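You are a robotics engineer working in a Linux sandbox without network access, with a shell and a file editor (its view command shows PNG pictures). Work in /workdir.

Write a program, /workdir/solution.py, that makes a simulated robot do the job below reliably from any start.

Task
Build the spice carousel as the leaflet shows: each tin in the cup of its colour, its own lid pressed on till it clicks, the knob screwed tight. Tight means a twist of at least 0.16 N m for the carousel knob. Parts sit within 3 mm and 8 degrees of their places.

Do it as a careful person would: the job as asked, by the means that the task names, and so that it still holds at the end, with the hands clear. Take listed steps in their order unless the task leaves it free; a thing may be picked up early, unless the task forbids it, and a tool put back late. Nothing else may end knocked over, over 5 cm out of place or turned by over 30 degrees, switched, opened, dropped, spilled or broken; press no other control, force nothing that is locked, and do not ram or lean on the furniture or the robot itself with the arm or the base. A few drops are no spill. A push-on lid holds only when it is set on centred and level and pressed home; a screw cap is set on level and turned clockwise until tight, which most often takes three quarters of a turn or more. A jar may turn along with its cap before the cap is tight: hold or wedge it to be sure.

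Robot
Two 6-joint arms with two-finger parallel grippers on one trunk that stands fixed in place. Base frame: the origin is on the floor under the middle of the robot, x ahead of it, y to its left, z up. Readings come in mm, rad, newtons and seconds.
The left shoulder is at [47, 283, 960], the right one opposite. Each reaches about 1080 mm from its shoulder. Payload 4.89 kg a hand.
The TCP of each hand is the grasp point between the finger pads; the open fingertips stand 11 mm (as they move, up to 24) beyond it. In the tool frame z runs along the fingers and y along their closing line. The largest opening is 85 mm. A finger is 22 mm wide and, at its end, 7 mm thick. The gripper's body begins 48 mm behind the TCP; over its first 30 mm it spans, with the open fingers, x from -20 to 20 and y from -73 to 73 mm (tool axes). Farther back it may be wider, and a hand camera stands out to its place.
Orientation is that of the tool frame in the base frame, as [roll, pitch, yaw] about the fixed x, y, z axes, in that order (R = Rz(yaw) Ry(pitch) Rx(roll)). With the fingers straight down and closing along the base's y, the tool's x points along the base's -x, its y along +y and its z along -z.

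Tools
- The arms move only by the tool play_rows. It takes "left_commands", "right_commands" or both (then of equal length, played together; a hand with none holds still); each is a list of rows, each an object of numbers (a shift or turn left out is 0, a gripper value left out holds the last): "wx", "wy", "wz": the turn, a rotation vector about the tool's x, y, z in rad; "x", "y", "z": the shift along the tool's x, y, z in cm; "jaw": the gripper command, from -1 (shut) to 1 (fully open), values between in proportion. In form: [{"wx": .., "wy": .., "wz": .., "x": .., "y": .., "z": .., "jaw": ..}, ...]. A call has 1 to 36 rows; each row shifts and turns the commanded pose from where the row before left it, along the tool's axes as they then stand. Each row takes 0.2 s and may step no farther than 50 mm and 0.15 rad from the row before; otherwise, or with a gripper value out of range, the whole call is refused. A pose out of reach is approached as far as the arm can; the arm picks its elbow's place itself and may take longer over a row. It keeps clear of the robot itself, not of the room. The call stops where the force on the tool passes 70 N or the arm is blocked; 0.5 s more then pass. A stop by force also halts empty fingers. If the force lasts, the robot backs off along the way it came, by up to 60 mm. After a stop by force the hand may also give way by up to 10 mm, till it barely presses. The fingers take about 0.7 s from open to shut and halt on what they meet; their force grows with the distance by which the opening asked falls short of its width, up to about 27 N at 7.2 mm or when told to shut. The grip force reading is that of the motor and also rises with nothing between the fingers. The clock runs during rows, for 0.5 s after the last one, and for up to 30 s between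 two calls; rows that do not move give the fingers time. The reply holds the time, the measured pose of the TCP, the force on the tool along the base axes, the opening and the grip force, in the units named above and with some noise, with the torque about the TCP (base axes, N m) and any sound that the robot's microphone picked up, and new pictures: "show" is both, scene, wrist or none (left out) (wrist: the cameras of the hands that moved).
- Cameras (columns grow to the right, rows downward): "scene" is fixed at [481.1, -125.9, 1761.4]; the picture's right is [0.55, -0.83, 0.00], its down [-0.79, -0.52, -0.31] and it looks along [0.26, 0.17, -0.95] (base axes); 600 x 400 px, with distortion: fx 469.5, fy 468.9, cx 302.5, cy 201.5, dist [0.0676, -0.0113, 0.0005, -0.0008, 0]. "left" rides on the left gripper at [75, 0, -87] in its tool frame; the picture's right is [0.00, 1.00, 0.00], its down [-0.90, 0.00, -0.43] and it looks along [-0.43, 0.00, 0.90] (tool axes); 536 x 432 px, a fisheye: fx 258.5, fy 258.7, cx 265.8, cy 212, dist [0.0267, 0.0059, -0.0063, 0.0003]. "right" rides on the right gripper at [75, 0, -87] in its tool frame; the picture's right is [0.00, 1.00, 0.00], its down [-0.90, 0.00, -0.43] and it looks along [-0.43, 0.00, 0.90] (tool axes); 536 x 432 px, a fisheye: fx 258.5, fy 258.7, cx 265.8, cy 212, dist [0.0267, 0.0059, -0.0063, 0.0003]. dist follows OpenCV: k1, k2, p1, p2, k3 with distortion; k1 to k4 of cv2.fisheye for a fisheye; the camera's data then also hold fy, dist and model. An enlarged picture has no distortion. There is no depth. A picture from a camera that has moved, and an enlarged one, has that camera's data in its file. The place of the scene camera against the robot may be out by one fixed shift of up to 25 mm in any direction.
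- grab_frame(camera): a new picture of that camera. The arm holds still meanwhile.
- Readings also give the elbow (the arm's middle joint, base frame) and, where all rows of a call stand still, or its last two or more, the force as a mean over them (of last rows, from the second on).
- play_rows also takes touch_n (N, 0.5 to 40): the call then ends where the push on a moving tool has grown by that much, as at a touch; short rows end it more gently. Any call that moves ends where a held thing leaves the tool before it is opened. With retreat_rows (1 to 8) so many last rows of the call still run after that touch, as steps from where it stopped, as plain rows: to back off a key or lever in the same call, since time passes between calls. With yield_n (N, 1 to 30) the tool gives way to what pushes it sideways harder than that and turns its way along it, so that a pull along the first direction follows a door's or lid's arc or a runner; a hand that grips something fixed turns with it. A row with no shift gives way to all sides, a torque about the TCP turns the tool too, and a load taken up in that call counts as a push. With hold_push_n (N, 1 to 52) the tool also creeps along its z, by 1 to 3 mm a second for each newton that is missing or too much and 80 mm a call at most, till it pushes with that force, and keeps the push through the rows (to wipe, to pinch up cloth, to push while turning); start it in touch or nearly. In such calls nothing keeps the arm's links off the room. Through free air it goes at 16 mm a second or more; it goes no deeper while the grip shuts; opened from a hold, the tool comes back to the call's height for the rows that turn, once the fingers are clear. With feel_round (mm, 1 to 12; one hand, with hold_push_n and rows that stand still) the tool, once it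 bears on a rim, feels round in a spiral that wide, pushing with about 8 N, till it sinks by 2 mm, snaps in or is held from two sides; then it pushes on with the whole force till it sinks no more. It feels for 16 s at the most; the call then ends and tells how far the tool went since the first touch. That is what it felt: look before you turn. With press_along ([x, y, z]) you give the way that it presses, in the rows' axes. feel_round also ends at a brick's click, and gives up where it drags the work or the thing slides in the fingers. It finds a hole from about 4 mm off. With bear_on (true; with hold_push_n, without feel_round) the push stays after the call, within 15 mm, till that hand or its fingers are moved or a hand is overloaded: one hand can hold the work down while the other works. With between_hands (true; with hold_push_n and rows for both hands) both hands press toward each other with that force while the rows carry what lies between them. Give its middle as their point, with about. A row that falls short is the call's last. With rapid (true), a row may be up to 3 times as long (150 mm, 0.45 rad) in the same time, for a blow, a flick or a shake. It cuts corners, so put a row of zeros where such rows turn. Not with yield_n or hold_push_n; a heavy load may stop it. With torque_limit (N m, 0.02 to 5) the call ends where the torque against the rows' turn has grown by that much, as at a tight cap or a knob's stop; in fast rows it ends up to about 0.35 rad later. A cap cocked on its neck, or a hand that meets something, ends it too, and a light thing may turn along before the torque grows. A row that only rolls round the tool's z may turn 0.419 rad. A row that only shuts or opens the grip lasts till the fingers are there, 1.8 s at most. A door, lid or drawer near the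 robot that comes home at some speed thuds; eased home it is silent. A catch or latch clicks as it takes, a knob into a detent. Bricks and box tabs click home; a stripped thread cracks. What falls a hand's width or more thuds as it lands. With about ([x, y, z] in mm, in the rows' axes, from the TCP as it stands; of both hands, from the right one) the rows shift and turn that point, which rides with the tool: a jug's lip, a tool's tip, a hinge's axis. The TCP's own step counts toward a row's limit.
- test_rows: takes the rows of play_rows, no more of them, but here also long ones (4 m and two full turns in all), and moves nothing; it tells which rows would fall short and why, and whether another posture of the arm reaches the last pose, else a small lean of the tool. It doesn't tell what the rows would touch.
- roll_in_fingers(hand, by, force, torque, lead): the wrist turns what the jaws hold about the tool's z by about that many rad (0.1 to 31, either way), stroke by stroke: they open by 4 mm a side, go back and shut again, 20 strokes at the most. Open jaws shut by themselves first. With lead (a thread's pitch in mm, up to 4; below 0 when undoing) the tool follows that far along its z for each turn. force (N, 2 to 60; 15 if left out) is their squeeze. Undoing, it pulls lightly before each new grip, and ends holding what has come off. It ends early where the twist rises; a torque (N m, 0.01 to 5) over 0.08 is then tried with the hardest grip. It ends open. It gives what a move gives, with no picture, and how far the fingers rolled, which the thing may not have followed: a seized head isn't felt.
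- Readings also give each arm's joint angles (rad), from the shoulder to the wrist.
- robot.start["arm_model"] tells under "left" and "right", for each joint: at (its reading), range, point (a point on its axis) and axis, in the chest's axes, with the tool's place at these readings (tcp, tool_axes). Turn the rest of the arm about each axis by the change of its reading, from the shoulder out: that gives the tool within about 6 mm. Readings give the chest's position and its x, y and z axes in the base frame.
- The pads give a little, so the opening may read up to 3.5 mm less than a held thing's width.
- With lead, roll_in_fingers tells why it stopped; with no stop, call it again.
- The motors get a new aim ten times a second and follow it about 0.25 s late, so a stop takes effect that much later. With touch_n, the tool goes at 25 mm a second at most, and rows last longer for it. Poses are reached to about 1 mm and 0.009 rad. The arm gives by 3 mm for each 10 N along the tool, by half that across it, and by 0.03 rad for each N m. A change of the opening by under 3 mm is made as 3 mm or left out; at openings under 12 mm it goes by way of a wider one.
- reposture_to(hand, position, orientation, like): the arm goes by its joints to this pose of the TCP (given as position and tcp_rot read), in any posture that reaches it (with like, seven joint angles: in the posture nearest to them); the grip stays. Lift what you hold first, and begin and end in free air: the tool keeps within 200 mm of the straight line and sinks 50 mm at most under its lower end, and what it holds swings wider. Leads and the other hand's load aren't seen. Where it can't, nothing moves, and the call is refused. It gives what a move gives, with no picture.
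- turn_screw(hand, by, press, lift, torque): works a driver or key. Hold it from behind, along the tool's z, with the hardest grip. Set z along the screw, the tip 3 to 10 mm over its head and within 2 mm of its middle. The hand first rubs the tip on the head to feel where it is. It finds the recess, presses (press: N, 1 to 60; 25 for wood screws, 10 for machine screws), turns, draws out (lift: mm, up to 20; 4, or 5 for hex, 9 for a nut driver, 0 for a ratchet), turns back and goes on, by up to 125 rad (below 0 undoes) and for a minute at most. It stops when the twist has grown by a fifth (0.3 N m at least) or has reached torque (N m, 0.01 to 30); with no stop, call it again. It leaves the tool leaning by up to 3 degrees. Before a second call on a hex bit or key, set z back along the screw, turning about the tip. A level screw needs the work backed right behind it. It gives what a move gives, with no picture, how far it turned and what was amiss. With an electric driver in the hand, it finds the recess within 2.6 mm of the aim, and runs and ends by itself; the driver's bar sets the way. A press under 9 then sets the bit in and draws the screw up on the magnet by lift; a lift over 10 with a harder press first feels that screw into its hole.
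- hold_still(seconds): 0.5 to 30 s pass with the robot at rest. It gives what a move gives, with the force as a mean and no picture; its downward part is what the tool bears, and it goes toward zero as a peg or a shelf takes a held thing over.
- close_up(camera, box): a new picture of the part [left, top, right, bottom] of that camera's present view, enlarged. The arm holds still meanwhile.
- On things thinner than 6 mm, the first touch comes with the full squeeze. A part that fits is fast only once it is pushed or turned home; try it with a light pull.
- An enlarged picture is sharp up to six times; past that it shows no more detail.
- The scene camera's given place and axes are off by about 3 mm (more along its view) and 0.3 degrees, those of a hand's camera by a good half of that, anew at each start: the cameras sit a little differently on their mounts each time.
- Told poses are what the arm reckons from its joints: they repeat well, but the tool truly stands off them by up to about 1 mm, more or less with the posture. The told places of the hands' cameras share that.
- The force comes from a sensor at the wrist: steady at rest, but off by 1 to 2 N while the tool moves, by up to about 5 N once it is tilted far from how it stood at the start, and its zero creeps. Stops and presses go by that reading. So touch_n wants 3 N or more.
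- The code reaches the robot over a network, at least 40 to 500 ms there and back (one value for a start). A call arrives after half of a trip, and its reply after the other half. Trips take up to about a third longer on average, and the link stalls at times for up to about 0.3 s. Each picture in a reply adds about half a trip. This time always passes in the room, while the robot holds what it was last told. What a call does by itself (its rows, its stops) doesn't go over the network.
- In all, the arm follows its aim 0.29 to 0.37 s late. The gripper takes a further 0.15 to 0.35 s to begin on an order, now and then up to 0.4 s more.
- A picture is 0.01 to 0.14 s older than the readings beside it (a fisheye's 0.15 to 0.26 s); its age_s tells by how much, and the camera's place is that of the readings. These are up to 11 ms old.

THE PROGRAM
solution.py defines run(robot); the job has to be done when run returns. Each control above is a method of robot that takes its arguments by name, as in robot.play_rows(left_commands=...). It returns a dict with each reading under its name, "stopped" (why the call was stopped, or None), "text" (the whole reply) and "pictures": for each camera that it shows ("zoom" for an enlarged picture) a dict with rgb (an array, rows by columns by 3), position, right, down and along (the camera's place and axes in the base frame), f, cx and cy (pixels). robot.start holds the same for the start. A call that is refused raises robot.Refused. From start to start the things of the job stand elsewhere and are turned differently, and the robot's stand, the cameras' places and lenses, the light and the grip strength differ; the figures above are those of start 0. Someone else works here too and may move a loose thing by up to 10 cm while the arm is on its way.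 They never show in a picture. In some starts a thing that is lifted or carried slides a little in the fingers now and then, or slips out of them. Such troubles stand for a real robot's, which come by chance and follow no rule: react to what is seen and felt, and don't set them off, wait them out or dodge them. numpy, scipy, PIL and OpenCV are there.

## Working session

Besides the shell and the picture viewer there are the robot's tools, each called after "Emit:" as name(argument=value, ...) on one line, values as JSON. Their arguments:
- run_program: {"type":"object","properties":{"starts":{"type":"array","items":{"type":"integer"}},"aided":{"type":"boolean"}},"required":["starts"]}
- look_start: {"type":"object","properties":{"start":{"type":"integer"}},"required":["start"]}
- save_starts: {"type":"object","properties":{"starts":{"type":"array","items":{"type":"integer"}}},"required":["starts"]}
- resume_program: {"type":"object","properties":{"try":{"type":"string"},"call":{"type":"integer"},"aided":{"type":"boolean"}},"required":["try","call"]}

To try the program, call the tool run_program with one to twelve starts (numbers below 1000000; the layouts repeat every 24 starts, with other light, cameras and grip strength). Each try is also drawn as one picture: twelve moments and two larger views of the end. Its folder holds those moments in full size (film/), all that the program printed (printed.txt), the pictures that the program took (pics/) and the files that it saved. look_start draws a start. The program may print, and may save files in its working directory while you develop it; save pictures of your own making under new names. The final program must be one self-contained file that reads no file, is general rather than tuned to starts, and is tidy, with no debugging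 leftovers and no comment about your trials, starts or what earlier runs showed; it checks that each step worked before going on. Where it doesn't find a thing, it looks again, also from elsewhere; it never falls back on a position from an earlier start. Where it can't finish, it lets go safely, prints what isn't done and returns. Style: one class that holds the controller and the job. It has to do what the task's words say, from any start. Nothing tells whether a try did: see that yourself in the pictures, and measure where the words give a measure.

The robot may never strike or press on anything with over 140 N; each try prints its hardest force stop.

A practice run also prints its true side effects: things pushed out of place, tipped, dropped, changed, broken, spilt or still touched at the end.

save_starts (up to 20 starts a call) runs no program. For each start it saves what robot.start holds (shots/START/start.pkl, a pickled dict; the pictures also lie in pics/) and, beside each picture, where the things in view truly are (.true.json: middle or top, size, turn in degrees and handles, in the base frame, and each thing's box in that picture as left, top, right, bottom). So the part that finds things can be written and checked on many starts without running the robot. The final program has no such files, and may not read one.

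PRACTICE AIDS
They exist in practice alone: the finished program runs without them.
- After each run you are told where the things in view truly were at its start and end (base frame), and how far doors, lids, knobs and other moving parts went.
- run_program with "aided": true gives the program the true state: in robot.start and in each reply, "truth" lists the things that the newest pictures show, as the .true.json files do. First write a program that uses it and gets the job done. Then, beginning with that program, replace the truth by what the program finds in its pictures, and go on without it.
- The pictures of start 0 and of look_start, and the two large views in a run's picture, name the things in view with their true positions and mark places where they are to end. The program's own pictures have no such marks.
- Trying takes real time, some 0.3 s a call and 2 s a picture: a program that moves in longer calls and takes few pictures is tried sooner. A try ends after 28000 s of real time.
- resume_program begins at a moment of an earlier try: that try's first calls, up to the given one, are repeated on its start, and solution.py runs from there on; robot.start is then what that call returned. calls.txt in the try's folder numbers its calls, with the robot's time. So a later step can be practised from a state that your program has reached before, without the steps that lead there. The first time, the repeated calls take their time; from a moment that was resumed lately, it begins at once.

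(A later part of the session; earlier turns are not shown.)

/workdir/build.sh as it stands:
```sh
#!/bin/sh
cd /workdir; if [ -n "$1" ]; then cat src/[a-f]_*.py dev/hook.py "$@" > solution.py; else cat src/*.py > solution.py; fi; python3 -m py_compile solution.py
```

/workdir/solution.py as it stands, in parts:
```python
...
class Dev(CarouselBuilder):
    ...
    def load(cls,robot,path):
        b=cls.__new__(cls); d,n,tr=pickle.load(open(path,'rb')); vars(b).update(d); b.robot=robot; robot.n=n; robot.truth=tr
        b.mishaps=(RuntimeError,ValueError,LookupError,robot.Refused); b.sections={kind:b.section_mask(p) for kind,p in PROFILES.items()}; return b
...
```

```bash
cd /workdir/runs && for d in 036_start51 036_start172; do echo "=== $d"; grep -E '>>|fit .* (herb|spice) deck|MISHAP|== ck .*deck' $d/log.txt | cut -c1-150 | awk '/>> record/{f=1} f' | head -48; done; cp /tmp/final_v4.py /workdir/solution.py
```

```text
=== 036_start51
>> record error 5
  fit 70 herb deck (held) d=[ 0.4 -0.2  0.1] rot=[ 0.  -0.1 -5.2] sc=0.94 mid=[768.6  29.2 925.1] true=[769.0, 29.0, 926.0] tilt=1
  fit 70 herb deck (held) d=[ 2.  -0.2 -0.6] rot=[ 0.  -0.2 -3.1] sc=0.85 mid=[770.2  29.2 924.5] true=[769.0, 29.0, 926.0] tilt=1
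  fit 72 herb deck (held) d=[ 0.2  0.1 -0.1] rot=[-0.  -0.1 -0.1] sc=0.95 mid=[785.7 128.4 913.9] true=[786.0, 128.0, 914.0] tilt=0
  fit 72 herb deck (held) d=[ 0.2  0.1 -0.1] rot=[-0.  -0.1 -0.1] sc=0.95 mid=[785.7 128.4 913.9] true=[786.0, 128.0, 914.0] tilt=0
  fit 78 herb deck d=[0.7 0.1 0.4] rot=[0.  0.  0.2] sc=1.07 mid=[786.3 128.5 781.9] true=[786.0, 128.0, 782.0] tilt=0
  fit 88 herb deck d=[ 1.4 -0.6  0.7] rot=[ 0.   0.  -0.1] sc=1.06 mid=[787.  127.7 782.2] true=[786.0, 128.0, 782.0] tilt=0
  fit 97 herb deck d=[-0.2  0.4  1. ] rot=[ 0.   0.  -0.1] sc=1.01 mid=[786.7 128.2 782.5] true=[786.0, 129.0, 782.0] tilt=1
  fit 107 herb deck d=[-0.3  0.4  0.5] rot=[0.  0.  0.3] sc=0.97 mid=[786.5 128.5 782. ] true=[786.0, 129.0, 782.0] tilt=1
  fit 116 herb deck d=[-0.3 -0.2  0.4] rot=[0.  0.  0.7] sc=1.01 mid=[786.2 128.4 781.9] true=[786.0, 129.0, 782.0] tilt=0
  fit 126 herb deck d=[-0.3 -1.   0.4] rot=[ 0.  0. -0.] sc=1.00 mid=[785.9 127.4 781.9] true=[786.0, 129.0, 782.0] tilt=0
  fit 135 herb deck d=[-0.1  0.1  0.7] rot=[0. 0. 0.] sc=0.94 mid=[785.7 127.5 782.2] true=[786.0, 129.0, 782.0] tilt=0
  fit 163 herb deck d=[1.3 1.2 0.3] rot=[0.  0.  0.9] sc=1.02 mid=[787.  128.7 781.8] true=[786.0, 129.0, 782.0] tilt=0
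== ck spice_deck call 172
  fit 176 spice deck d=[1.1 0.4 0.6] rot=[0.  0.  1.1] sc=1.10 mid=[918.1 306.4 755.1] true=[918.0, 307.0, 755.0] tilt=0
>> record error -7
  fit 182 herb deck d=[-0.3 -0.5  0.3] rot=[ 0.   0.  -0.3] sc=0.65 mid=[786.7 128.2 781.8] true=[786.0, 129.0, 782.0] tilt=0
  fit 183 spice deck (held) d=[ 0.  -0.2  0.5] rot=[0.1 0.  5.2] sc=1.05 mid=[786.5 229.2 925.1] true=[786.0, 229.0, 925.0] tilt=1
  fit 183 spice deck (held) d=[ 0.  -0.1  0.6] rot=[ 0.  -0.1  0.9] sc=0.68 mid=[786.4 229.3 925.2] true=[786.0, 229.0, 925.0] tilt=1
  fit 185 spice deck (held) d=[-0.1  0.1  0.1] rot=[0. 0. 0.] sc=1.03 mid=[786.1 127.8 913.2] true=[786.0, 128.0, 913.0] tilt=0
  fit 185 spice deck (held) d=[-0.1  0.1  0.1] rot=[0.  0.1 0. ] sc=1.03 mid=[786.1 127.8 913.3] true=[786.0, 128.0, 913.0] tilt=0
>> placed 6 wrong
  fit 192 spice deck d=[-0.2  0.3  0.6] rot=[ 0.   0.  -0.1] sc=1.06 mid=[786.5 128.5 862.1] true=[786.0, 129.0, 862.0] tilt=0
!! MISHAP RuntimeError: the spice deck does not sit in its place
== ck spice_deck call 219
  fit 222 spice deck d=[0.1 0.1 0.3] rot=[0. 0. 0.] sc=1.07 mid=[786.4 128.6 862.1] true=[786.0, 129.0, 862.0] tilt=0
>> record error -7
  fit 228 spice deck (held) d=[ 0.3 -0.2  0.2] rot=[-0.  0.  7.] sc=1.05 mid=[906.3 356.2 825.5] true=[906.0, 356.0, 825.0] tilt=0
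  fit 228 spice deck (held) d=[ 0.3 -0.2  0.2] rot=[0.  0.1 0.5] sc=0.60 mid=[906.3 356.2 825.5] true=[906.0, 356.0, 825.0] tilt=0
  fit 234 spice deck d=[-0.2  0.1  0.6] rot=[ 0.   0.  -0.1] sc=1.10 mid=[905.6 356.2 755.1] true=[905.0, 356.0, 755.0] tilt=0
  fit 237 spice deck d=[ 0.  -0.1  0.6] rot=[0. 0. 0.] sc=1.10 mid=[905.6 356.1 755.1] true=[905.0, 356.0, 755.0] tilt=0
>> record error -7
  fit 243 herb deck d=[ 0.1 -0.2  0.2] rot=[0.  0.  0.2] sc=0.62 mid=[786.8 128.  781.7] true=[786.0, 129.0, 782.0] tilt=0
  fit 244 spice deck (held) d=[ 0.4 -0.3  0.2] rot=[ 0.  -0.   7.1] sc=1.04 mid=[820.3 223.  925.5] true=[820.0, 223.0, 925.0] tilt=0
  fit 244 spice deck (held) d=[ 0.5 -0.3  0.2] rot=[-0.1 -0.1  0.7] sc=0.59 mid=[820.4 223.  925.5] true=[820.0, 223.0, 925.0] tilt=0
  fit 246 spice deck (held) d=[-0.3  0.1  0.4] rot=[0.  0.  0.1] sc=1.03 mid=[786.1 128.  914.1] true=[786.0, 128.0, 914.0] tilt=0
  fit 246 spice deck (held) d=[-0.3  0.1  0.4] rot=[0.  0.1 0.1] sc=1.03 mid=[786.1 128.  914.2] true=[786.0, 128.0, 914.0] tilt=0
  fit 252 spice deck d=[-0.1  0.   0.4] rot=[ 0.  0. -0.] sc=1.07 mid=[786.7 128.1 861.9] true=[786.0, 128.0, 862.0] tilt=0
  fit 261 spice deck d=[-0.2 -0.1  0.8] rot=[0.  0.  0.1] sc=1.11 mid=[786.7 127.9 862.3] true=[786.0, 128.0, 862.0] tilt=0
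  fit 270 spice deck d=[-0.6 -0.3  1. ] rot=[0.  0.  0.4] sc=1.09 mid=[786.1 127.6 862.5] true=[786.0, 128.0, 862.0] tilt=1
=== 036_start172
>> record error 5
  fit 70 herb deck (held) d=[-0.5  0.3  1. ] rot=[-0.   0.  -4.9] sc=0.98 mid=[786.2 -68.3 925.7] true=[787.0, -68.0, 925.0] tilt=0
  fit 70 herb deck (held) d=[0.2 0.  0.9] rot=[ 0.  0. -3.] sc=0.79 mid=[787.  -68.5 925.7] true=[787.0, -68.0, 925.0] tilt=0
  fit 72 herb deck (held) d=[-0.3 -0.3  0.3] rot=[-0. -0.  0.] sc=0.98 mid=[804.   31.4 913.7] true=[805.0, 31.0, 913.0] tilt=0
  fit 72 herb deck (held) d=[-0.3 -0.3  0.3] rot=[-0. -0.  0.] sc=0.98 mid=[803.9  31.4 913.8] true=[805.0, 31.0, 913.0] tilt=0
  fit 78 herb deck d=[0.6 0.4 1. ] rot=[ 0.  0. -0.] sc=1.07 mid=[804.7  32.2 782.5] true=[805.0, 32.0, 782.0] tilt=0
  fit 87 herb deck d=[0.5 0.6 1. ] rot=[ 0.  0. -0.] sc=1.08 mid=[804.7  32.4 782.5] true=[805.0, 32.0, 782.0] tilt=0
  fit 96 herb deck d=[-0.4 -0.1  0.8] rot=[ 0.   0.  -0.4] sc=1.06 mid=[804.3  32.2 782.3] true=[805.0, 32.0, 782.0] tilt=1
  fit 107 herb deck d=[1.2 0.8 1.2] rot=[ 0.   0.  -0.1] sc=1.09 mid=[805.5  33.  782.7] true=[805.0, 32.0, 782.0] tilt=1
  fit 116 herb deck d=[-0.  -0.2  0.7] rot=[0.  0.  0.1] sc=1.04 mid=[805.4  32.8 782.2] true=[805.0, 32.0, 782.0] tilt=0
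  fit 127 herb deck d=[-1.1 -0.8  0.5] rot=[0.  0.  0.3] sc=1.09 mid=[804.3  32.  782. ] true=[805.0, 32.0, 782.0] tilt=0
  fit 136 herb deck d=[0.2 0.  0.5] rot=[ 0.   0.  -0.3] sc=1.02 mid=[804.5  32.1 782. ] true=[805.0, 32.0, 782.0] tilt=0
  fit 163 herb deck d=[0.2 0.6 0.5] rot=[0.  0.  0.8] sc=1.03 mid=[804.8  32.6 782. ] true=[805.0, 32.0, 782.0] tilt=0
== ck spice_deck call 172
  fit 176 spice deck d=[ 1.1 -0.6  1.1] rot=[0.  0.  1.3] sc=1.11 mid=[898.1 185.4 755.6] true=[898.0, 184.0, 755.0] tilt=0
>> record error -7
  fit 182 herb deck d=[0.1 0.7 0.1] rot=[ 0.   0.  -0.1] sc=0.70 mid=[804.9  33.3 781.6] true=[805.0, 32.0, 782.0] tilt=0
  fit 183 spice deck (held) d=[0.  0.1 0.7] rot=[-0. -0.  7.] sc=1.03 mid=[822.8 131.9 925.1] true=[823.0, 131.0, 925.0] tilt=0
  fit 183 spice deck (held) d=[0.1 0.1 0.7] rot=[ 0.  -0.1  0.4] sc=0.62 mid=[822.8 131.9 925.1] true=[823.0, 131.0, 925.0] tilt=0
  fit 185 spice deck (held) d=[0.3 0.1 0.4] rot=[0.  0.  0.1] sc=1.06 mid=[805.   33.2 913.3] true=[805.0, 32.0, 913.0] tilt=0
  fit 185 spice deck (held) d=[0.3 0.1 0.5] rot=[0. 0. 0.] sc=1.06 mid=[805.   33.2 913.4] true=[805.0, 32.0, 913.0] tilt=0
>> placed 6 wrong
  fit 192 spice deck d=[-0.3 -0.2  0.9] rot=[0.  0.  0.1] sc=1.10 mid=[804.6  33.1 862.4] true=[805.0, 32.0, 862.0] tilt=0
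!! MISHAP RuntimeError: the spice deck does not sit in its place
== ck spice_deck call 220
  fit 223 spice deck d=[ 0.2  0.2 -0.3] rot=[0. 0. 0.] sc=1.07 mid=[804.1  32.4 862.4] true=[805.0, 32.0, 862.0] tilt=0
>> record error -7
  fit 229 spice deck (held) d=[-0.1  0.2 -0.2] rot=[0.  0.1 6.9] sc=1.06 mid=[ 875.6 -256.1  823.6] true=[876.0, -256.0, 823.0] tilt=0
  fit 229 spice deck (held) d=[-0.1  0.2 -0.2] rot=[ 0.1 -0.1  0.5] sc=0.59 mid=[ 875.5 -256.2  823.6] true=[876.0, -256.0, 823.0] tilt=0
  fit 235 spice deck d=[-0.1  0.   0.7] rot=[0.  0.  0.3] sc=1.10 mid=[ 875.5 -256.5  755.2] true=[876.0, -257.0, 755.0] tilt=0
  fit 238 spice deck d=[ 0.1 -0.   0.8] rot=[ 0.  0. -0.] sc=1.09 mid=[ 875.6 -256.6  755.3] true=[876.0, -257.0, 755.0] tilt=0
>> record error -7
  fit 244 herb deck d=[-0.2 -0.6  0.4] rot=[0.  0.  0.1] sc=0.65 mid=[804.7  32.7 781.9] true=[805.0, 32.0, 782.0] tilt=0
  fit 245 spice deck (held) d=[-0.1  0.1  1.3] rot=[-0.   0.1  7. ] sc=1.03 mid=[838.5 -61.8 925.3] true=[839.0, -62.0, 925.0] tilt=0
  fit 245 spice deck (held) d=[-0.2  0.1  1.3] rot=[-0.1  0.2  0.8] sc=0.53 mid=[838.5 -61.8 925.3] true=[839.0, -62.0, 925.0] tilt=0
  fit 247 spice deck (held) d=[-0.4  0.  -0.6] rot=[ 0. -0.  0.] sc=1.05 mid=[802.9  32.4 913.2] true=[803.0, 32.0, 913.0] tilt=0
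  fit 247 spice deck (held) d=[-0.4  0.  -0.6] rot=[ 0.  -0.1  0. ] sc=1.05 mid=[802.9  32.4 913.1] true=[803.0, 32.0, 913.0] tilt=0
  fit 253 spice deck d=[-0.8  0.   0.9] rot=[ 0.  0. -0.] sc=1.07 mid=[803.8  32.8 862.4] true=[805.0, 32.0, 862.0] tilt=0
  fit 262 spice deck d=[-0.8  0.2  0.6] rot=[ 0.  0. -0.] sc=1.05 mid=[803.9  33.  862.1] true=[805.0, 32.0, 862.0] tilt=0
  fit 271 spice deck d=[ 0.2 -0.7  0.1] rot=[ 0.   0.  -0.6] sc=0.99 mid=[804.1  32.2 861.6] true=[805.0, 32.0, 863.0] tilt=3
```

```bash
cd /workdir && ./build.sh && awk 'length>120' solution.py && cp solution.py /tmp/final_v5.py && rm -rf /tmp/src_v7 && cp -r src /tmp/src_v7 && md5sum solution.py
```

```text
fa20d7452c6583769d96e5ed037f083d  solution.py
```

Emit:
run_program(starts=[180,181,182,183,184,185,186,187,188,189,190,191])

```text
start 180: the program ran to its end; ended at 771 s after 329 calls; force stops 0; side effects: none; picture: runs/037_start180/film.png
truly, at the start (base frame, mm): carousel foot middle [868.0, -84.0, 816.0], turned -91.0 degrees; thrust washer middle [670.0, -199.0, 744.0], turned 108.0 degrees; spacer tube middle [623.0, -238.0, 765.0], turned 77.0 degrees; herb deck middle [895.0, -290.0, 755.0], turned -76.0 degrees; thyme tin middle [741.0, 75.0, 764.0], turned -76.0 degrees; sage tin middle [711.0, -264.0, 766.0], turned -115.0 degrees; basil tin middle [660.0, -102.0, 766.0], turned -70.0 degrees; spice deck middle [880.0, 148.0, 755.0], turned -65.0 degrees; chili tin middle [798.0, 26.0, 764.0], turned 104.0 degrees; annatto tin middle [765.0, 246.0, 764.0], turned -140.0 degrees; mustard tin middle [742.0, -154.0, 766.0], turned 85.0 degrees; green tin lid middle [700.0, -3.0, 746.0], turned 1.0 degrees; red tin lid middle [683.0, 300.0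, 746.0], turned -158.0 degrees; orange tin lid middle [701.0, 180.0, 746.0], turned -109.0 degrees; carousel knob middle [663.0, -378.0, 754.0], turned 1.0 degrees; thumb nut middle [700.0, 384.0, 751.0], turned -91.0 degrees
truly, at the end (base frame, mm): carousel foot middle [804.0, -75.0, 816.0], turned -94.0 degrees; thrust washer middle [804.0, -74.0, 762.0], turned 155.0 degrees; spacer tube middle [803.0, -75.0, 822.0], turned 75.0 degrees; herb deck middle [804.0, -75.0, 782.0], turned -78.0 degrees; thyme tin middle [764.0, -83.0, 797.0], turned -78.0 degrees; sage tin middle [833.0, -107.0, 799.0], turned -118.0 degrees; basil tin middle [817.0, -36.0, 799.0], turned -72.0 degrees; spice deck middle [803.0, -75.0, 862.0], turned -75.0 degrees; chili tin middle [791.0, -115.0, 877.0], turned 104.0 degrees; annatto tin middle [843.0, -64.0, 877.0], turned -139.0 degrees; mustard tin middle [772.0, -45.0, 879.0], turned 57.0 degrees; green tin lid middle [764.0, -83.0, 819.0], turned -1.0 degrees; red tin lid middle [791.0, -115.0, 899.0], turned -157.0 degrees; orange tin lid middle [843.0, -64.0, 899.0], turned -111.0 degrees; carousel knob middle [804.0, -75.0, 910.0], turned -1.0 degrees; thumb nut middle [700.0, 384.0, 751.0], turned -91.0 degrees
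The knob bears a twist of 0.29 N m.
The carousel is built.

start 181: the program ran to its end; ended at 851 s after 364 calls; force stops 0; side effects: none; picture: runs/037_start181/film.png
truly, at the start (base frame, mm): carousel foot middle [839.0, -76.0, 816.0], turned -98.0 degrees; thrust washer middle [781.0, -268.0, 744.0], turned 38.0 degrees; spacer tube middle [735.0, -207.0, 765.0], turned -52.0 degrees; herb deck middle [907.0, -319.0, 755.0], turned -52.0 degrees; thyme tin middle [708.0, 128.0, 764.0], turned -68.0 degrees; sage tin middle [657.0, -90.0, 766.0], turned -8.0 degrees; basil tin middle [665.0, -235.0, 766.0], turned -1.0 degrees; spice deck middle [898.0, 138.0, 755.0], turned -68.0 degrees; chili tin middle [749.0, 53.0, 764.0], turned -56.0 degrees; annatto tin middle [771.0, 203.0, 764.0], turned 15.0 degrees; mustard tin middle [773.0, -366.0, 766.0], turned -8.0 degrees; green tin lid middle [687.0, 13.0, 746.0], turned 40.0 degrees; red tin lid middle [638.0, 177.0, 746.0], turned -83.0 degrees; orange tin lid middle [684.0, 274.0, 746.0], turned 125.0 degrees; carousel knob middle [663.0, -370.0, 754.0], turned -17.0 degrees; thumb nut middle [700.0, 384.0, 751.0], turned -91.0 degrees
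truly, at the end (base frame, mm): carousel foot middle [772.0, -64.0, 816.0], turned -110.0 degrees; thrust washer middle [772.0, -64.0, 762.0], turned 56.0 degrees; spacer tube middle [771.0, -64.0, 822.0], turned -65.0 degrees; herb deck middle [772.0, -64.0, 782.0], turned -49.0 degrees; thyme tin middle [741.0, -90.0, 797.0], turned -80.0 degrees; sage tin middle [813.0, -77.0, 799.0], turned -19.0 degrees; basil tin middle [765.0, -22.0, 799.0], turned -3.0 degrees; spice deck middle [771.0, -64.0, 862.0], turned -48.0 degrees; chili tin middle [778.0, -105.0, 877.0], turned -68.0 degrees; annatto tin middle [802.0, -37.0, 877.0], turned 4.0 degrees; mustard tin middle [731.0, -51.0, 879.0], turned -19.0 degrees; green tin lid middle [741.0, -90.0, 819.0], turned 58.0 degrees; red tin lid middle [778.0, -105.0, 899.0], turned -93.0 degrees; orange tin lid middle [802.0, -37.0, 899.0], turned 114.0 degrees; carousel knob middle [772.0, -64.0, 910.0], turned -29.0 degrees; thumb nut middle [700.0, 384.0, 751.0], turned -91.0 degrees
Mishap at the step with the spice deck: the spice deck slipped out of the fingers.
The knob bears a twist of 0.28 N m.
The carousel is built.

start 182: the program ran to its end; ended at 1447 s after 607 calls; force stops 0; side effects: none; picture: runs/037_start182/film.png
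truly, at the start (base frame, mm): carousel foot middle [903.0, 93.0, 816.0], turned -91.0 degrees; thrust washer middle [698.0, -93.0, 744.0], turned 27.0 degrees; spacer tube middle [746.0, 69.0, 765.0], turned -48.0 degrees; herb deck middle [937.0, -138.0, 755.0], turned -143.0 degrees; thyme tin middle [767.0, 445.0, 764.0], turned 127.0 degrees; sage tin middle [698.0, -206.0, 766.0], turned -122.0 degrees; basil tin middle [784.0, 27.0, 766.0], turned 129.0 degrees; spice deck middle [936.0, 308.0, 755.0], turned -74.0 degrees; chili tin middle [749.0, 162.0, 764.0], turned -66.0 degrees; annatto tin middle [748.0, 340.0, 764.0], turned 42.0 degrees; mustard tin middle [753.0, -124.0, 766.0], turned -135.0 degrees; green tin lid middle [810.0, 221.0, 746.0], turned 47.0 degrees; red tin lid middle [697.0, 233.0, 746.0], turned -142.0 degrees; orange tin lid middle [656.0, 304.0, 746.0], turned -49.0 degrees; carousel knob middle [843.0, -57.0, 754.0], turned 70.0 degrees; thumb nut middle [735.0, 561.0, 751.0], turned -91.0 degrees
truly, at the end (base frame, mm): carousel foot middle [768.0, 40.0, 816.0], turned -98.0 degrees; thrust washer middle [768.0, 40.0, 762.0], turned 19.0 degrees; spacer tube middle [768.0, 41.0, 822.0], turned -56.0 degrees; herb deck middle [769.0, 40.0, 782.0], turned -123.0 degrees; thyme tin middle [735.0, 62.0, 797.0], turned 129.0 degrees; sage tin middle [767.0, -1.0, 799.0], turned -107.0 degrees; basil tin middle [806.0, 59.0, 799.0], turned 4.0 degrees; spice deck middle [768.0, 41.0, 862.0], turned -122.0 degrees; chili tin middle [731.0, 21.0, 877.0], turned -52.0 degrees; annatto tin middle [803.0, 18.0, 877.0], turned 36.0 degrees; mustard tin middle [769.0, 82.0, 879.0], turned -141.0 degrees; green tin lid middle [735.0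, 62.0, 819.0], turned 40.0 degrees; red tin lid middle [731.0, 21.0, 899.0], turned -148.0 degrees; orange tin lid middle [803.0, 18.0, 899.0], turned -57.0 degrees; carousel knob middle [768.0, 40.0, 910.0], turned -43.0 degrees; thumb nut middle [735.0, 561.0, 751.0], turned -91.0 degrees
Mishap at the step with the herb deck: the herb deck slipped out of the fingers.
Mishap at the step with the purple tin: the purple tin slipped out of the fingers.
Mishap at the step with the purple tin: the purple tin is not where it was seen.
Mishap at the step with the purple tin: the purple tin is not where it was seen.
Mishap at the step with the green tin: the green tin slipped out of the fingers.
Mishap at the step with the teal tin: the teal tin slipped out of the fingers.
The knob bears a twist of 0.28 N m.
The carousel is built.

start 183: the program ran to its end; ended at 790 s after 325 calls; force stops 0; side effects: none; picture: runs/037_start183/film.png
truly, at the start (base frame, mm): carousel foot middle [857.0, 113.0, 816.0], turned -110.0 degrees; thrust washer middle [661.0, 97.0, 744.0], turned -154.0 degrees; spacer tube middle [636.0, -51.0, 765.0], turned -66.0 degrees; herb deck middle [895.0, -77.0, 755.0], turned -76.0 degrees; thyme tin middle [802.0, 255.0, 764.0], turned 111.0 degrees; sage tin middle [677.0, -109.0, 766.0], turned 43.0 degrees; basil tin middle [715.0, 35.0, 766.0], turned 130.0 degrees; spice deck middle [846.0, 386.0, 755.0], turned -40.0 degrees; chili tin middle [722.0, 284.0, 764.0], turned -64.0 degrees; annatto tin middle [729.0, 491.0, 764.0], turned -15.0 degrees; mustard tin middle [734.0, -41.0, 766.0], turned 141.0 degrees; green tin lid middle [658.0, 230.0, 746.0], turned 166.0 degrees; red tin lid middle [730.0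, 161.0, 746.0], turned 9.0 degrees; orange tin lid middle [668.0, 403.0, 746.0], turned -83.0 degrees; carousel knob middle [720.0, -168.0, 754.0], turned -77.0 degrees; thumb nut middle [700.0, 596.0, 751.0], turned -91.0 degrees
truly, at the end (base frame, mm): carousel foot middle [815.0, 63.0, 816.0], turned -134.0 degrees; thrust washer middle [816.0, 62.0, 762.0], turned -177.0 degrees; spacer tube middle [815.0, 62.0, 822.0], turned -89.0 degrees; herb deck middle [816.0, 63.0, 782.0], turned -79.0 degrees; thyme tin middle [776.0, 55.0, 797.0], turned 87.0 degrees; sage tin middle [845.0, 30.0, 799.0], turned 20.0 degrees; basil tin middle [830.0, 102.0, 799.0], turned 107.0 degrees; spice deck middle [815.0, 63.0, 862.0], turned -78.0 degrees; chili tin middle [801.0, 23.0, 877.0], turned -88.0 degrees; annatto tin middle [856.0, 71.0, 877.0], turned -38.0 degrees; mustard tin middle [786.0, 94.0, 879.0], turned 119.0 degrees; green tin lid middle [776.0, 55.0, 819.0], turned 143.0 degrees; red tin lid middle [801.0, 23.0, 899.0], turned -14.0 degrees; orange tin lid middle [856.0, 71.0, 899.0], turned -105.0 degrees; carousel knob middle [815.0, 63.0, 910.0], turned -153.0 degrees; thumb nut middle [700.0, 596.0, 751.0], turned -91.0 degrees
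The knob bears a twist of 0.26 N m.
The carousel is built.

start 184: the program ran to its end; ended at 1039 s after 402 calls; force stops 0; side effects: none; picture: runs/037_start184/film.png
truly, at the start (base frame, mm): carousel foot middle [868.0, -84.0, 816.0], turned -91.0 degrees; thrust washer middle [661.0, -53.0, 744.0], turned 87.0 degrees; spacer tube middle [734.0, 61.0, 765.0], turned 110.0 degrees; herb deck middle [895.0, -289.0, 755.0], turned -76.0 degrees; thyme tin middle [811.0, 48.0, 764.0], turned 166.0 degrees; sage tin middle [650.0, -232.0, 766.0], turned 2.0 degrees; basil tin middle [771.0, -186.0, 766.0], turned -63.0 degrees; spice deck middle [906.0, 147.0, 755.0], turned -56.0 degrees; chili tin middle [739.0, -33.0, 764.0], turned -106.0 degrees; annatto tin middle [755.0, 235.0, 764.0], turned 43.0 degrees; mustard tin middle [705.0, -352.0, 766.0], turned 62.0 degrees; green tin lid middle [720.0, -126.0, 746.0], turned 162.0 degrees; red tin lid middle [658.0, 209.0, 746.0], turned 77.0 degrees; orange tin lid middle [671.0, 88.0, 746.0], turned -102.0 degrees; carousel knob middle [781.0, -381.0, 754.0], turned 37.0 degrees; thumb nut middle [700.0, 384.0, 751.0], turned -91.0 degrees
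truly, at the end (base frame, mm): carousel foot middle [821.0, -82.0, 816.0], turned -93.0 degrees; thrust washer middle [820.0, -82.0, 762.0], turned 85.0 degrees; spacer tube middle [821.0, -81.0, 822.0], turned 107.0 degrees; herb deck middle [821.0, -82.0, 782.0], turned -79.0 degrees; thyme tin middle [781.0, -90.0, 797.0], turned 162.0 degrees; sage tin middle [849.0, -114.0, 799.0], turned -2.0 degrees; basil tin middle [835.0, -42.0, 799.0], turned -66.0 degrees; spice deck middle [820.0, -82.0, 862.0], turned -78.0 degrees; chili tin middle [807.0, -121.0, 877.0], turned -79.0 degrees; annatto tin middle [862.0, -74.0, 877.0], turned 40.0 degrees; mustard tin middle [793.0, -50.0, 879.0], turned 60.0 degrees; green tin lid middle [781.0, -90.0, 819.0], turned 159.0 degrees; red tin lid middle [807.0, -121.0, 899.0], turned 74.0 degrees; orange tin lid middle [862.0, -74.0, 899.0], turned -105.0 degrees; carousel knob middle [821.0, -82.0, 910.0], turned -17.0 degrees; thumb nut middle [700.0, 384.0, 751.0], turned -91.0 degrees
Mishap at the step with the washer: the foot is not where it was left.
The knob bears a twist of 0.26 N m.
The carousel is built.

start 185: the program ran to its end; ended at 867 s after 320 calls; force stops 0; side effects: none; picture: runs/037_start185/film.png
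truly, at the start (base frame, mm): carousel foot middle [868.0, 128.0, 816.0], turned -91.0 degrees; thrust washer middle [630.0, 15.0, 744.0], turned 67.0 degrees; spacer tube middle [805.0, -32.0, 765.0], turned 170.0 degrees; herb deck middle [907.0, -114.0, 755.0], turned 129.0 degrees; thyme tin middle [740.0, 298.0, 764.0], turned -24.0 degrees; sage tin middle [718.0, 211.0, 766.0], turned 63.0 degrees; basil tin middle [696.0, 87.0, 766.0], turned -77.0 degrees; spice deck middle [895.0, 354.0, 755.0], turned -73.0 degrees; chili tin middle [767.0, 17.0, 764.0], turned -127.0 degrees; annatto tin middle [760.0, 457.0, 764.0], turned -43.0 degrees; mustard tin middle [723.0, -65.0, 766.0], turned -73.0 degrees; green tin lid middle [636.0, 263.0, 746.0], turned 67.0 degrees; red tin lid middle [725.0, 530.0, 746.0], turned 124.0 degrees; orange tin lid middle [707.0, 370.0, 746.0], turned -139.0 degrees; carousel knob middle [628.0, 154.0, 754.0], turned -37.0 degrees; thumb nut middle [700.0, 596.0, 751.0], turned -91.0 degrees
truly, at the end (base frame, mm): carousel foot middle [795.0, 122.0, 816.0], turned -102.0 degrees; thrust washer middle [795.0, 122.0, 762.0], turned 50.0 degrees; spacer tube middle [794.0, 123.0, 822.0], turned 158.0 degrees; herb deck middle [795.0, 122.0, 782.0], turned 168.0 degrees; thyme tin middle [804.0, 164.0, 797.0], turned -36.0 degrees; sage tin middle [755.0, 109.0, 799.0], turned 51.0 degrees; basil tin middle [827.0, 94.0, 799.0], turned -90.0 degrees; spice deck middle [795.0, 123.0, 862.0], turned 170.0 degrees; chili tin middle [763.0, 150.0, 877.0], turned -127.0 degrees; annatto tin middle [788.0, 82.0, 877.0], turned -53.0 degrees; mustard tin middle [835.0, 137.0, 879.0], turned -83.0 degrees; green tin lid middle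 [804.0, 164.0, 819.0], turned 66.0 degrees; red tin lid middle [763.0, 150.0, 899.0], turned 126.0 degrees; orange tin lid middle [788.0, 82.0, 899.0], turned -150.0 degrees; carousel knob middle [795.0, 122.0, 910.0], turned 13.0 degrees; thumb nut middle [700.0, 596.0, 751.0], turned -91.0 degrees
The knob bears a twist of 0.30 N m.
The carousel is built.

start 186: the program ran to its end; ended at 1072 s after 371 calls; force stops 0; side effects: none; picture: runs/037_start186/film.png
truly, at the start (base frame, mm): carousel foot middle [868.0, -13.0, 816.0], turned -91.0 degrees; thrust washer middle [655.0, -258.0, 744.0], turned -55.0 degrees; spacer tube middle [815.0, -105.0, 765.0], turned -51.0 degrees; herb deck middle [895.0, -219.0, 755.0], turned -76.0 degrees; thyme tin middle [775.0, 124.0, 764.0], turned -120.0 degrees; sage tin middle [750.0, -282.0, 766.0], turned -92.0 degrees; basil tin middle [763.0, -136.0, 766.0], turned -126.0 degrees; spice deck middle [901.0, 213.0, 755.0], turned -70.0 degrees; chili tin middle [734.0, 46.0, 764.0], turned -61.0 degrees; annatto tin middle [757.0, 348.0, 764.0], turned -70.0 degrees; mustard tin middle [662.0, -28.0, 766.0], turned 28.0 degrees; green tin lid middle [623.0, 70.0, 746.0], turned -79.0 degrees; red tin lid middle [685.0, 277.0, 746.0], turned -77.0 degrees; orange tin lid middle [719.0, 184.0, 746.0], turned -35.0 degrees; carousel knob middle [682.0, -112.0, 754.0], turned 76.0 degrees; thumb nut middle [700.0, 454.0, 751.0], turned -91.0 degrees
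truly, at the end (base frame, mm): carousel foot middle [811.0, -15.0, 816.0], turned -113.0 degrees; thrust washer middle [811.0, -15.0, 762.0], turned -72.0 degrees; spacer tube middle [811.0, -15.0, 822.0], turned -73.0 degrees; herb deck middle [811.0, -15.0, 782.0], turned -87.0 degrees; thyme tin middle [769.0, -18.0, 797.0], turned -140.0 degrees; sage tin middle [834.0, -50.0, 799.0], turned -113.0 degrees; basil tin middle [830.0, 23.0, 799.0], turned -147.0 degrees; spice deck middle [810.0, -15.0, 862.0], turned -86.0 degrees; chili tin middle [792.0, -52.0, 877.0], turned -84.0 degrees; annatto tin middle [851.0, -13.0, 877.0], turned -92.0 degrees; mustard tin middle [787.0, 19.0, 879.0], turned 7.0 degrees; green tin lid middle [769.0, -18.0, 819.0], turned -89.0 degrees; red tin lid middle [792.0, -52.0, 899.0], turned -99.0 degrees; orange tin lid middle [851.0, -13.0, 899.0], turned -56.0 degrees; carousel knob middle [811.0, -15.0, 910.0], turned 86.0 degrees; thumb nut middle [700.0, 454.0, 751.0], turned -91.0 degrees
Mishap at the step with the washer: the fingers missed the washer.
The knob bears a twist of 0.26 N m.
The carousel is built.

start 187: the program ran to its end; ended at 990 s after 346 calls; force stops 0; side effects: none; picture: runs/037_start187/film.png
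truly, at the start (base frame, mm): carousel foot middle [838.0, 126.0, 816.0], turned -95.0 degrees; thrust washer middle [604.0, -108.0, 744.0], turned -134.0 degrees; spacer tube middle [635.0, -67.0, 765.0], turned 169.0 degrees; herb deck middle [864.0, -164.0, 755.0], turned -90.0 degrees; thyme tin middle [767.0, -17.0, 764.0], turned -163.0 degrees; sage tin middle [652.0, -157.0, 766.0], turned 80.0 degrees; basil tin middle [677.0, -1.0, 766.0], turned 67.0 degrees; spice deck middle [893.0, 344.0, 755.0], turned -136.0 degrees; chili tin middle [672.0, 416.0, 764.0], turned -100.0 degrees; annatto tin middle [628.0, 92.0, 764.0], turned 133.0 degrees; mustard tin middle [722.0, -94.0, 766.0], turned -92.0 degrees; green tin lid middle [714.0, 236.0, 746.0], turned 168.0 degrees; red tin lid middle [785.0, 419.0, 746.0], turned -25.0 degrees; orange tin lid middle [651.0, 303.0, 746.0], turned -77.0 degrees; carousel knob middle [721.0, -220.0, 754.0], turned 123.0 degrees; thumb nut middle [665.0, 560.0, 751.0], turned -91.0 degrees
truly, at the end (base frame, mm): carousel foot middle [744.0, 90.0, 816.0], turned -104.0 degrees; thrust washer middle [744.0, 91.0, 762.0], turned -121.0 degrees; spacer tube middle [744.0, 90.0, 822.0], turned 160.0 degrees; herb deck middle [745.0, 91.0, 782.0], turned -58.0 degrees; thyme tin middle [710.0, 68.0, 797.0], turned -170.0 degrees; sage tin middle [782.0, 71.0, 799.0], turned 73.0 degrees; basil tin middle [744.0, 133.0, 799.0], turned 60.0 degrees; spice deck middle [743.0, 90.0, 862.0], turned -57.0 degrees; chili tin middle [746.0, 48.0, 877.0], turned -109.0 degrees; annatto tin middle [779.0, 113.0, 877.0], turned 136.0 degrees; mustard tin middle [706.0, 109.0, 879.0], turned -97.0 degrees; green tin lid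 middle [710.0, 68.0, 819.0], turned 161.0 degrees; red tin lid middle [746.0, 48.0, 899.0], turned -25.0 degrees; orange tin lid middle [779.0, 113.0, 899.0], turned -85.0 degrees; carousel knob middle [744.0, 90.0, 910.0], turned -52.0 degrees; thumb nut middle [665.0, 560.0, 751.0], turned -91.0 degrees
The knob bears a twist of 0.28 N m.
The carousel is built.

start 188: the program ran to its end; ended at 989 s after 406 calls; force stops 0; side effects: none; picture: runs/037_start188/film.png
truly, at the start (base frame, mm): carousel foot middle [868.0, -13.0, 816.0], turned -91.0 degrees; thrust washer middle [665.0, -165.0, 744.0], turned 63.0 degrees; spacer tube middle [782.0, -94.0, 765.0], turned 145.0 degrees; herb deck middle [895.0, -219.0, 755.0], turned -76.0 degrees; thyme tin middle [820.0, 111.0, 764.0], turned -121.0 degrees; sage tin middle [729.0, -275.0, 766.0], turned -79.0 degrees; basil tin middle [705.0, 19.0, 766.0], turned -143.0 degrees; spice deck middle [914.0, 205.0, 755.0], turned -49.0 degrees; chili tin middle [648.0, -75.0, 764.0], turned 165.0 degrees; annatto tin middle [813.0, 316.0, 764.0], turned 126.0 degrees; mustard tin middle [745.0, -194.0, 766.0], turned -73.0 degrees; green tin lid middle [735.0, 87.0, 746.0], turned -45.0 degrees; red tin lid middle [666.0, 314.0, 746.0], turned -134.0 degrees; orange tin lid middle [684.0, 139.0, 746.0], turned -85.0 degrees; carousel knob middle [640.0, -257.0, 754.0], turned 52.0 degrees; thumb nut middle [700.0, 454.0, 751.0], turned -91.0 degrees
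truly, at the end (base frame, mm): carousel foot middle [804.0, -5.0, 816.0], turned -97.0 degrees; thrust washer middle [804.0, -5.0, 762.0], turned 22.0 degrees; spacer tube middle [804.0, -5.0, 822.0], turned 140.0 degrees; herb deck middle [805.0, -5.0, 782.0], turned -70.0 degrees; thyme tin middle [766.0, -19.0, 797.0], turned -76.0 degrees; sage tin middle [836.0, -31.0, 799.0], turned -80.0 degrees; basil tin middle [812.0, 37.0, 799.0], turned -147.0 degrees; spice deck middle [803.0, -5.0, 862.0], turned -70.0 degrees; chili tin middle [796.0, -46.0, 877.0], turned 158.0 degrees; annatto tin middle [843.0, 9.0, 877.0], turned 119.0 degrees; mustard tin middle [772.0, 22.0, 879.0], turned -78.0 degrees; green tin lid middle [766.0, -19.0, 819.0], turned -48.0 degrees; red tin lid middle [796.0, -46.0, 899.0], turned -140.0 degrees; orange tin lid middle [843.0, 9.0, 899.0], turned -90.0 degrees; carousel knob middle [804.0, -5.0, 910.0], turned 25.0 degrees; thumb nut middle [700.0, 454.0, 751.0], turned -91.0 degrees
Mishap at the step with the teal tin: the teal tin slipped out of the fingers.
Mishap at the step with the green lid: the fingers missed the green lid.
The knob bears a twist of 0.27 N m.
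The carousel is built.

start 189: the program ran to its end; ended at 976 s after 365 calls; force stops 0; side effects: none; picture: runs/037_start189/film.png
truly, at the start (base frame, mm): carousel foot middle [832.0, 22.0, 816.0], turned -91.0 degrees; thrust washer middle [688.0, -50.0, 744.0], turned -30.0 degrees; spacer tube middle [607.0, -90.0, 765.0], turned -158.0 degrees; herb deck middle [859.0, -183.0, 755.0], turned -76.0 degrees; thyme tin middle [716.0, 293.0, 764.0], turned 48.0 degrees; sage tin middle [703.0, -230.0, 766.0], turned -102.0 degrees; basil tin middle [583.0, 78.0, 766.0], turned 42.0 degrees; spice deck middle [866.0, 227.0, 755.0], turned -76.0 degrees; chili tin middle [728.0, 98.0, 764.0], turned -53.0 degrees; annatto tin middle [643.0, 346.0, 764.0], turned -150.0 degrees; mustard tin middle [746.0, -105.0, 766.0], turned -93.0 degrees; green tin lid middle [646.0, 168.0, 746.0], turned -18.0 degrees; red tin lid middle [602.0, 233.0, 746.0], turned -15.0 degrees; orange tin lid middle [786.0, 366.0, 746.0], turned 91.0 degrees; carousel knob middle [632.0, -146.0, 754.0], turned 42.0 degrees; thumb nut middle [665.0, 490.0, 751.0], turned -91.0 degrees
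truly, at the end (base frame, mm): carousel foot middle [785.0, 2.0, 816.0], turned -111.0 degrees; thrust washer middle [785.0, 2.0, 762.0], turned -51.0 degrees; spacer tube middle [785.0, 2.0, 822.0], turned -179.0 degrees; herb deck middle [786.0, 2.0, 782.0], turned -45.0 degrees; thyme tin middle [756.0, -26.0, 797.0], turned 19.0 degrees; sage tin middle [826.0, -8.0, 799.0], turned -122.0 degrees; basil tin middle [774.0, 43.0, 799.0], turned 22.0 degrees; spice deck middle [785.0, 2.0, 862.0], turned -44.0 degrees; chili tin middle [796.0, -39.0, 877.0], turned -75.0 degrees; annatto tin middle [814.0, 32.0, 877.0], turned -179.0 degrees; mustard tin middle [745.0, 13.0, 879.0], turned -114.0 degrees; green tin lid middle [756.0, -26.0, 819.0], turned -60.0 degrees; red tin lid middle [796.0, -39.0, 899.0], turned -37.0 degrees; orange tin lid middle [814.0, 32.0, 899.0], turned 71.0 degrees; carousel knob middle [785.0, 2.0, 910.0], turned -30.0 degrees; thumb nut middle [665.0, 490.0, 751.0], turned -91.0 degrees
Mishap at the step with the spice deck: the spice deck is not where it was seen.
The knob bears a twist of 0.28 N m.
The carousel is built.

start 190: the program ran to its end; ended at 1101 s after 475 calls; force stops 0; side effects: none; picture: runs/037_start190/film.png
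truly, at the start (base frame, mm): carousel foot middle [925.0, -29.0, 816.0], turned -60.0 degrees; thrust washer middle [721.0, -130.0, 744.0], turned 157.0 degrees; spacer tube middle [759.0, -66.0, 765.0], turned 17.0 degrees; herb deck middle [930.0, -254.0, 755.0], turned -76.0 degrees; thyme tin middle [691.0, -4.0, 764.0], turned 171.0 degrees; sage tin middle [673.0, -247.0, 766.0], turned 152.0 degrees; basil tin middle [818.0, -149.0, 766.0], turned 106.0 degrees; spice deck middle [917.0, 205.0, 755.0], turned -56.0 degrees; chili tin middle [743.0, 102.0, 764.0], turned 155.0 degrees; annatto tin middle [709.0, 326.0, 764.0], turned 134.0 degrees; mustard tin middle [776.0, -284.0, 766.0], turned -111.0 degrees; green tin lid middle [737.0, 209.0, 746.0], turned 172.0 degrees; red tin lid middle [791.0, 274.0, 746.0], turned -47.0 degrees; orange tin lid middle [686.0, 144.0, 746.0], turned -131.0 degrees; carousel knob middle [713.0, -341.0, 754.0], turned -89.0 degrees; thumb nut middle [736.0, 419.0, 751.0], turned -91.0 degrees
truly, at the end (base frame, mm): carousel foot middle [797.0, 19.0, 816.0], turned -67.0 degrees; thrust washer middle [798.0, 19.0, 762.0], turned 148.0 degrees; spacer tube middle [797.0, 19.0, 822.0], turned 11.0 degrees; herb deck middle [797.0, 20.0, 782.0], turned -72.0 degrees; thyme tin middle [758.0, 7.0, 797.0], turned 161.0 degrees; sage tin middle [829.0, -8.0, 799.0], turned 146.0 degrees; basil tin middle [807.0, 61.0, 799.0], turned 100.0 degrees; spice deck middle [796.0, 19.0, 862.0], turned -71.0 degrees; chili tin middle [788.0, -21.0, 877.0], turned 142.0 degrees; annatto tin middle [835.0, 33.0, 877.0], turned 129.0 degrees; mustard tin middle [764.0, 47.0, 879.0], turned -116.0 degrees; green tin lid middle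 [758.0, 7.0, 819.0], turned 165.0 degrees; red tin lid middle [788.0, -21.0, 899.0], turned -54.0 degrees; orange tin lid middle [835.0, 33.0, 899.0], turned -139.0 degrees; carousel knob middle [797.0, 19.0, 910.0], turned -134.0 degrees; thumb nut middle [736.0, 419.0, 751.0], turned -91.0 degrees
Mishap at the step with the foot: the foot slipped out of the fingers.
Mishap at the step with the washer: the foot is not where it was left.
Mishap at the step with the purple tin: the purple tin has slid too far in the fingers.
The knob bears a twist of 0.28 N m.
The carousel is built.

start 191: the program ran to its end; ended at 941 s after 342 calls; force stops 0; side effects: none; picture: runs/037_start191/film.png
truly, at the start (base frame, mm): carousel foot middle [897.0, 96.0, 816.0], turned -95.0 degrees; thrust washer middle [717.0, 146.0, 744.0], turned 108.0 degrees; spacer tube middle [826.0, 204.0, 765.0], turned 128.0 degrees; herb deck middle [930.0, -113.0, 755.0], turned -76.0 degrees; thyme tin middle [682.0, 6.0, 764.0], turned 84.0 degrees; sage tin middle [817.0, -196.0, 766.0], turned -131.0 degrees; basil tin middle [797.0, -8.0, 766.0], turned -75.0 degrees; spice deck middle [920.0, 322.0, 755.0], turned -72.0 degrees; chili tin middle [751.0, 215.0, 764.0], turned -91.0 degrees; annatto tin middle [743.0, 347.0, 764.0], turned -22.0 degrees; mustard tin middle [753.0, -107.0, 766.0], turned -102.0 degrees; green tin lid middle [755.0, 55.0, 746.0], turned 56.0 degrees; red tin lid middle [816.0, 422.0, 746.0], turned -50.0 degrees; orange tin lid middle [697.0, 293.0, 746.0], turned 131.0 degrees; carousel knob middle [674.0, -146.0, 754.0], turned 7.0 degrees; thumb nut middle [735.0, 561.0, 751.0], turned -91.0 degrees
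truly, at the end (base frame, mm): carousel foot middle [798.0, 98.0, 816.0], turned -99.0 degrees; thrust washer middle [798.0, 97.0, 762.0], turned 104.0 degrees; herb deck middle [799.0, 98.0, 782.0], turned -59.0 degrees; thyme tin middle [763.0, 76.0, 797.0], turned 81.0 degrees; sage tin middle [835.0, 77.0, 799.0], turned 28.0 degrees; basil tin middle [798.0, 140.0, 799.0], turned -78.0 degrees; spice deck middle [797.0, 98.0, 862.0], turned -61.0 degrees; chili tin middle [796.0, 56.0, 877.0], turned -99.0 degrees; annatto tin middle [834.0, 118.0, 877.0], turned -28.0 degrees; mustard tin middle [761.0, 119.0, 879.0], turned -107.0 degrees; green tin lid middle [763.0, 76.0, 819.0], turned 52.0 degrees; red tin lid middle [796.0, 56.0, 899.0], turned -56.0 degrees; orange tin lid middle [834.0, 118.0, 899.0], turned 126.0 degrees; carousel knob middle [798.0, 98.0, 910.0], turned -39.0 degrees
The knob bears a twist of 0.28 N m.
The carousel is built.
```

```bash
cd /workdir && md5sum solution.py /tmp/final_v5.py && python3 - <<'E'
import numpy as np, cv2
ims=[]
for n in range(180,192):
    im=cv2.imread(f'runs/037_start{n}/film.png')[400:600,960:1280].copy(); cv2.putText(im,str(n),(270,20),0,.6,(255,255,255),2); ims.append(im)
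cv2.imwrite('pics/m1.png',np.vstack([np.hstack(ims[i:i+4]) for i in (0,4,8)]))
import glob,json
for f in sorted(glob.glob('runs/037_start182/pics/*_zoom.json'))[30:105]:
    j=json.load(open(f))
    if j['position'][2]<1100: print(f[-13:-10],[round(x) for x in j['position']],round(j['f']),end=' | ')
    else: print('S',end=' ')
E
```

```text
fa20d7452c6583769d96e5ed037f083d  solution.py
fa20d7452c6583769d96e5ed037f083d  /tmp/final_v5.py
S S S 150 [840, -37, 905] 426 | 152 [874, -207, 933] 417 | 156 [844, -58, 851] 411 | 163 [631, -39, 977] 240 | 164 [631, -39, 977] 383 | 166 [649, 61, 963] 376 | 173 [649, 61, 952] 534 | 176 [723, -196, 903] 895 | S S S S S S S S 205 [844, -7, 944] 797 | 207 [708, -57, 944] 796 | 209 [708, -202, 958] 836 | 211 [844, -251, 958] 836 | 216 [704, -134, 874] 809 | S S S S S S S S 243 [763, -132, 931] 938 | 249 [868, -219, 928] 627 | 256 [867, -221, 914] 939 | S S S S S S S S 279 [824, -82, 943] 796 | 282 [824, -227, 944] 797 | 285 [827, -58, 848] 857 | 293 [847, -162, 973] 726 | 299 [848, -163, 944] 920 | 302 [772, -230, 903] 902 | 308 [699, 46, 1041] 668 | 309 [699, 46, 1042] 753 | 312 [734, 6, 925] 746 | 318 [734, 6, 957] 478 | 319 [734, 6, 957] 1084 | 323 [685, 476, 902] 958 | S S S S S S S S 353 [791, 544, 944] 814 | 355 [655, 496, 969] 882 | 357 [655, 351, 976] 901 | 359 [791, 302, 975] 901 | 363 [675, 455, 903] 960 | 369 [666, 140, 1027] 831 | 370 [666, 140, 1027] 724 | 372 [648, 88, 910] 718 | 378 [647, 88, 948] 638 | 379 [647, 88, 948] 1114 | 383 [649, -149, 913] 909 | S 
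```

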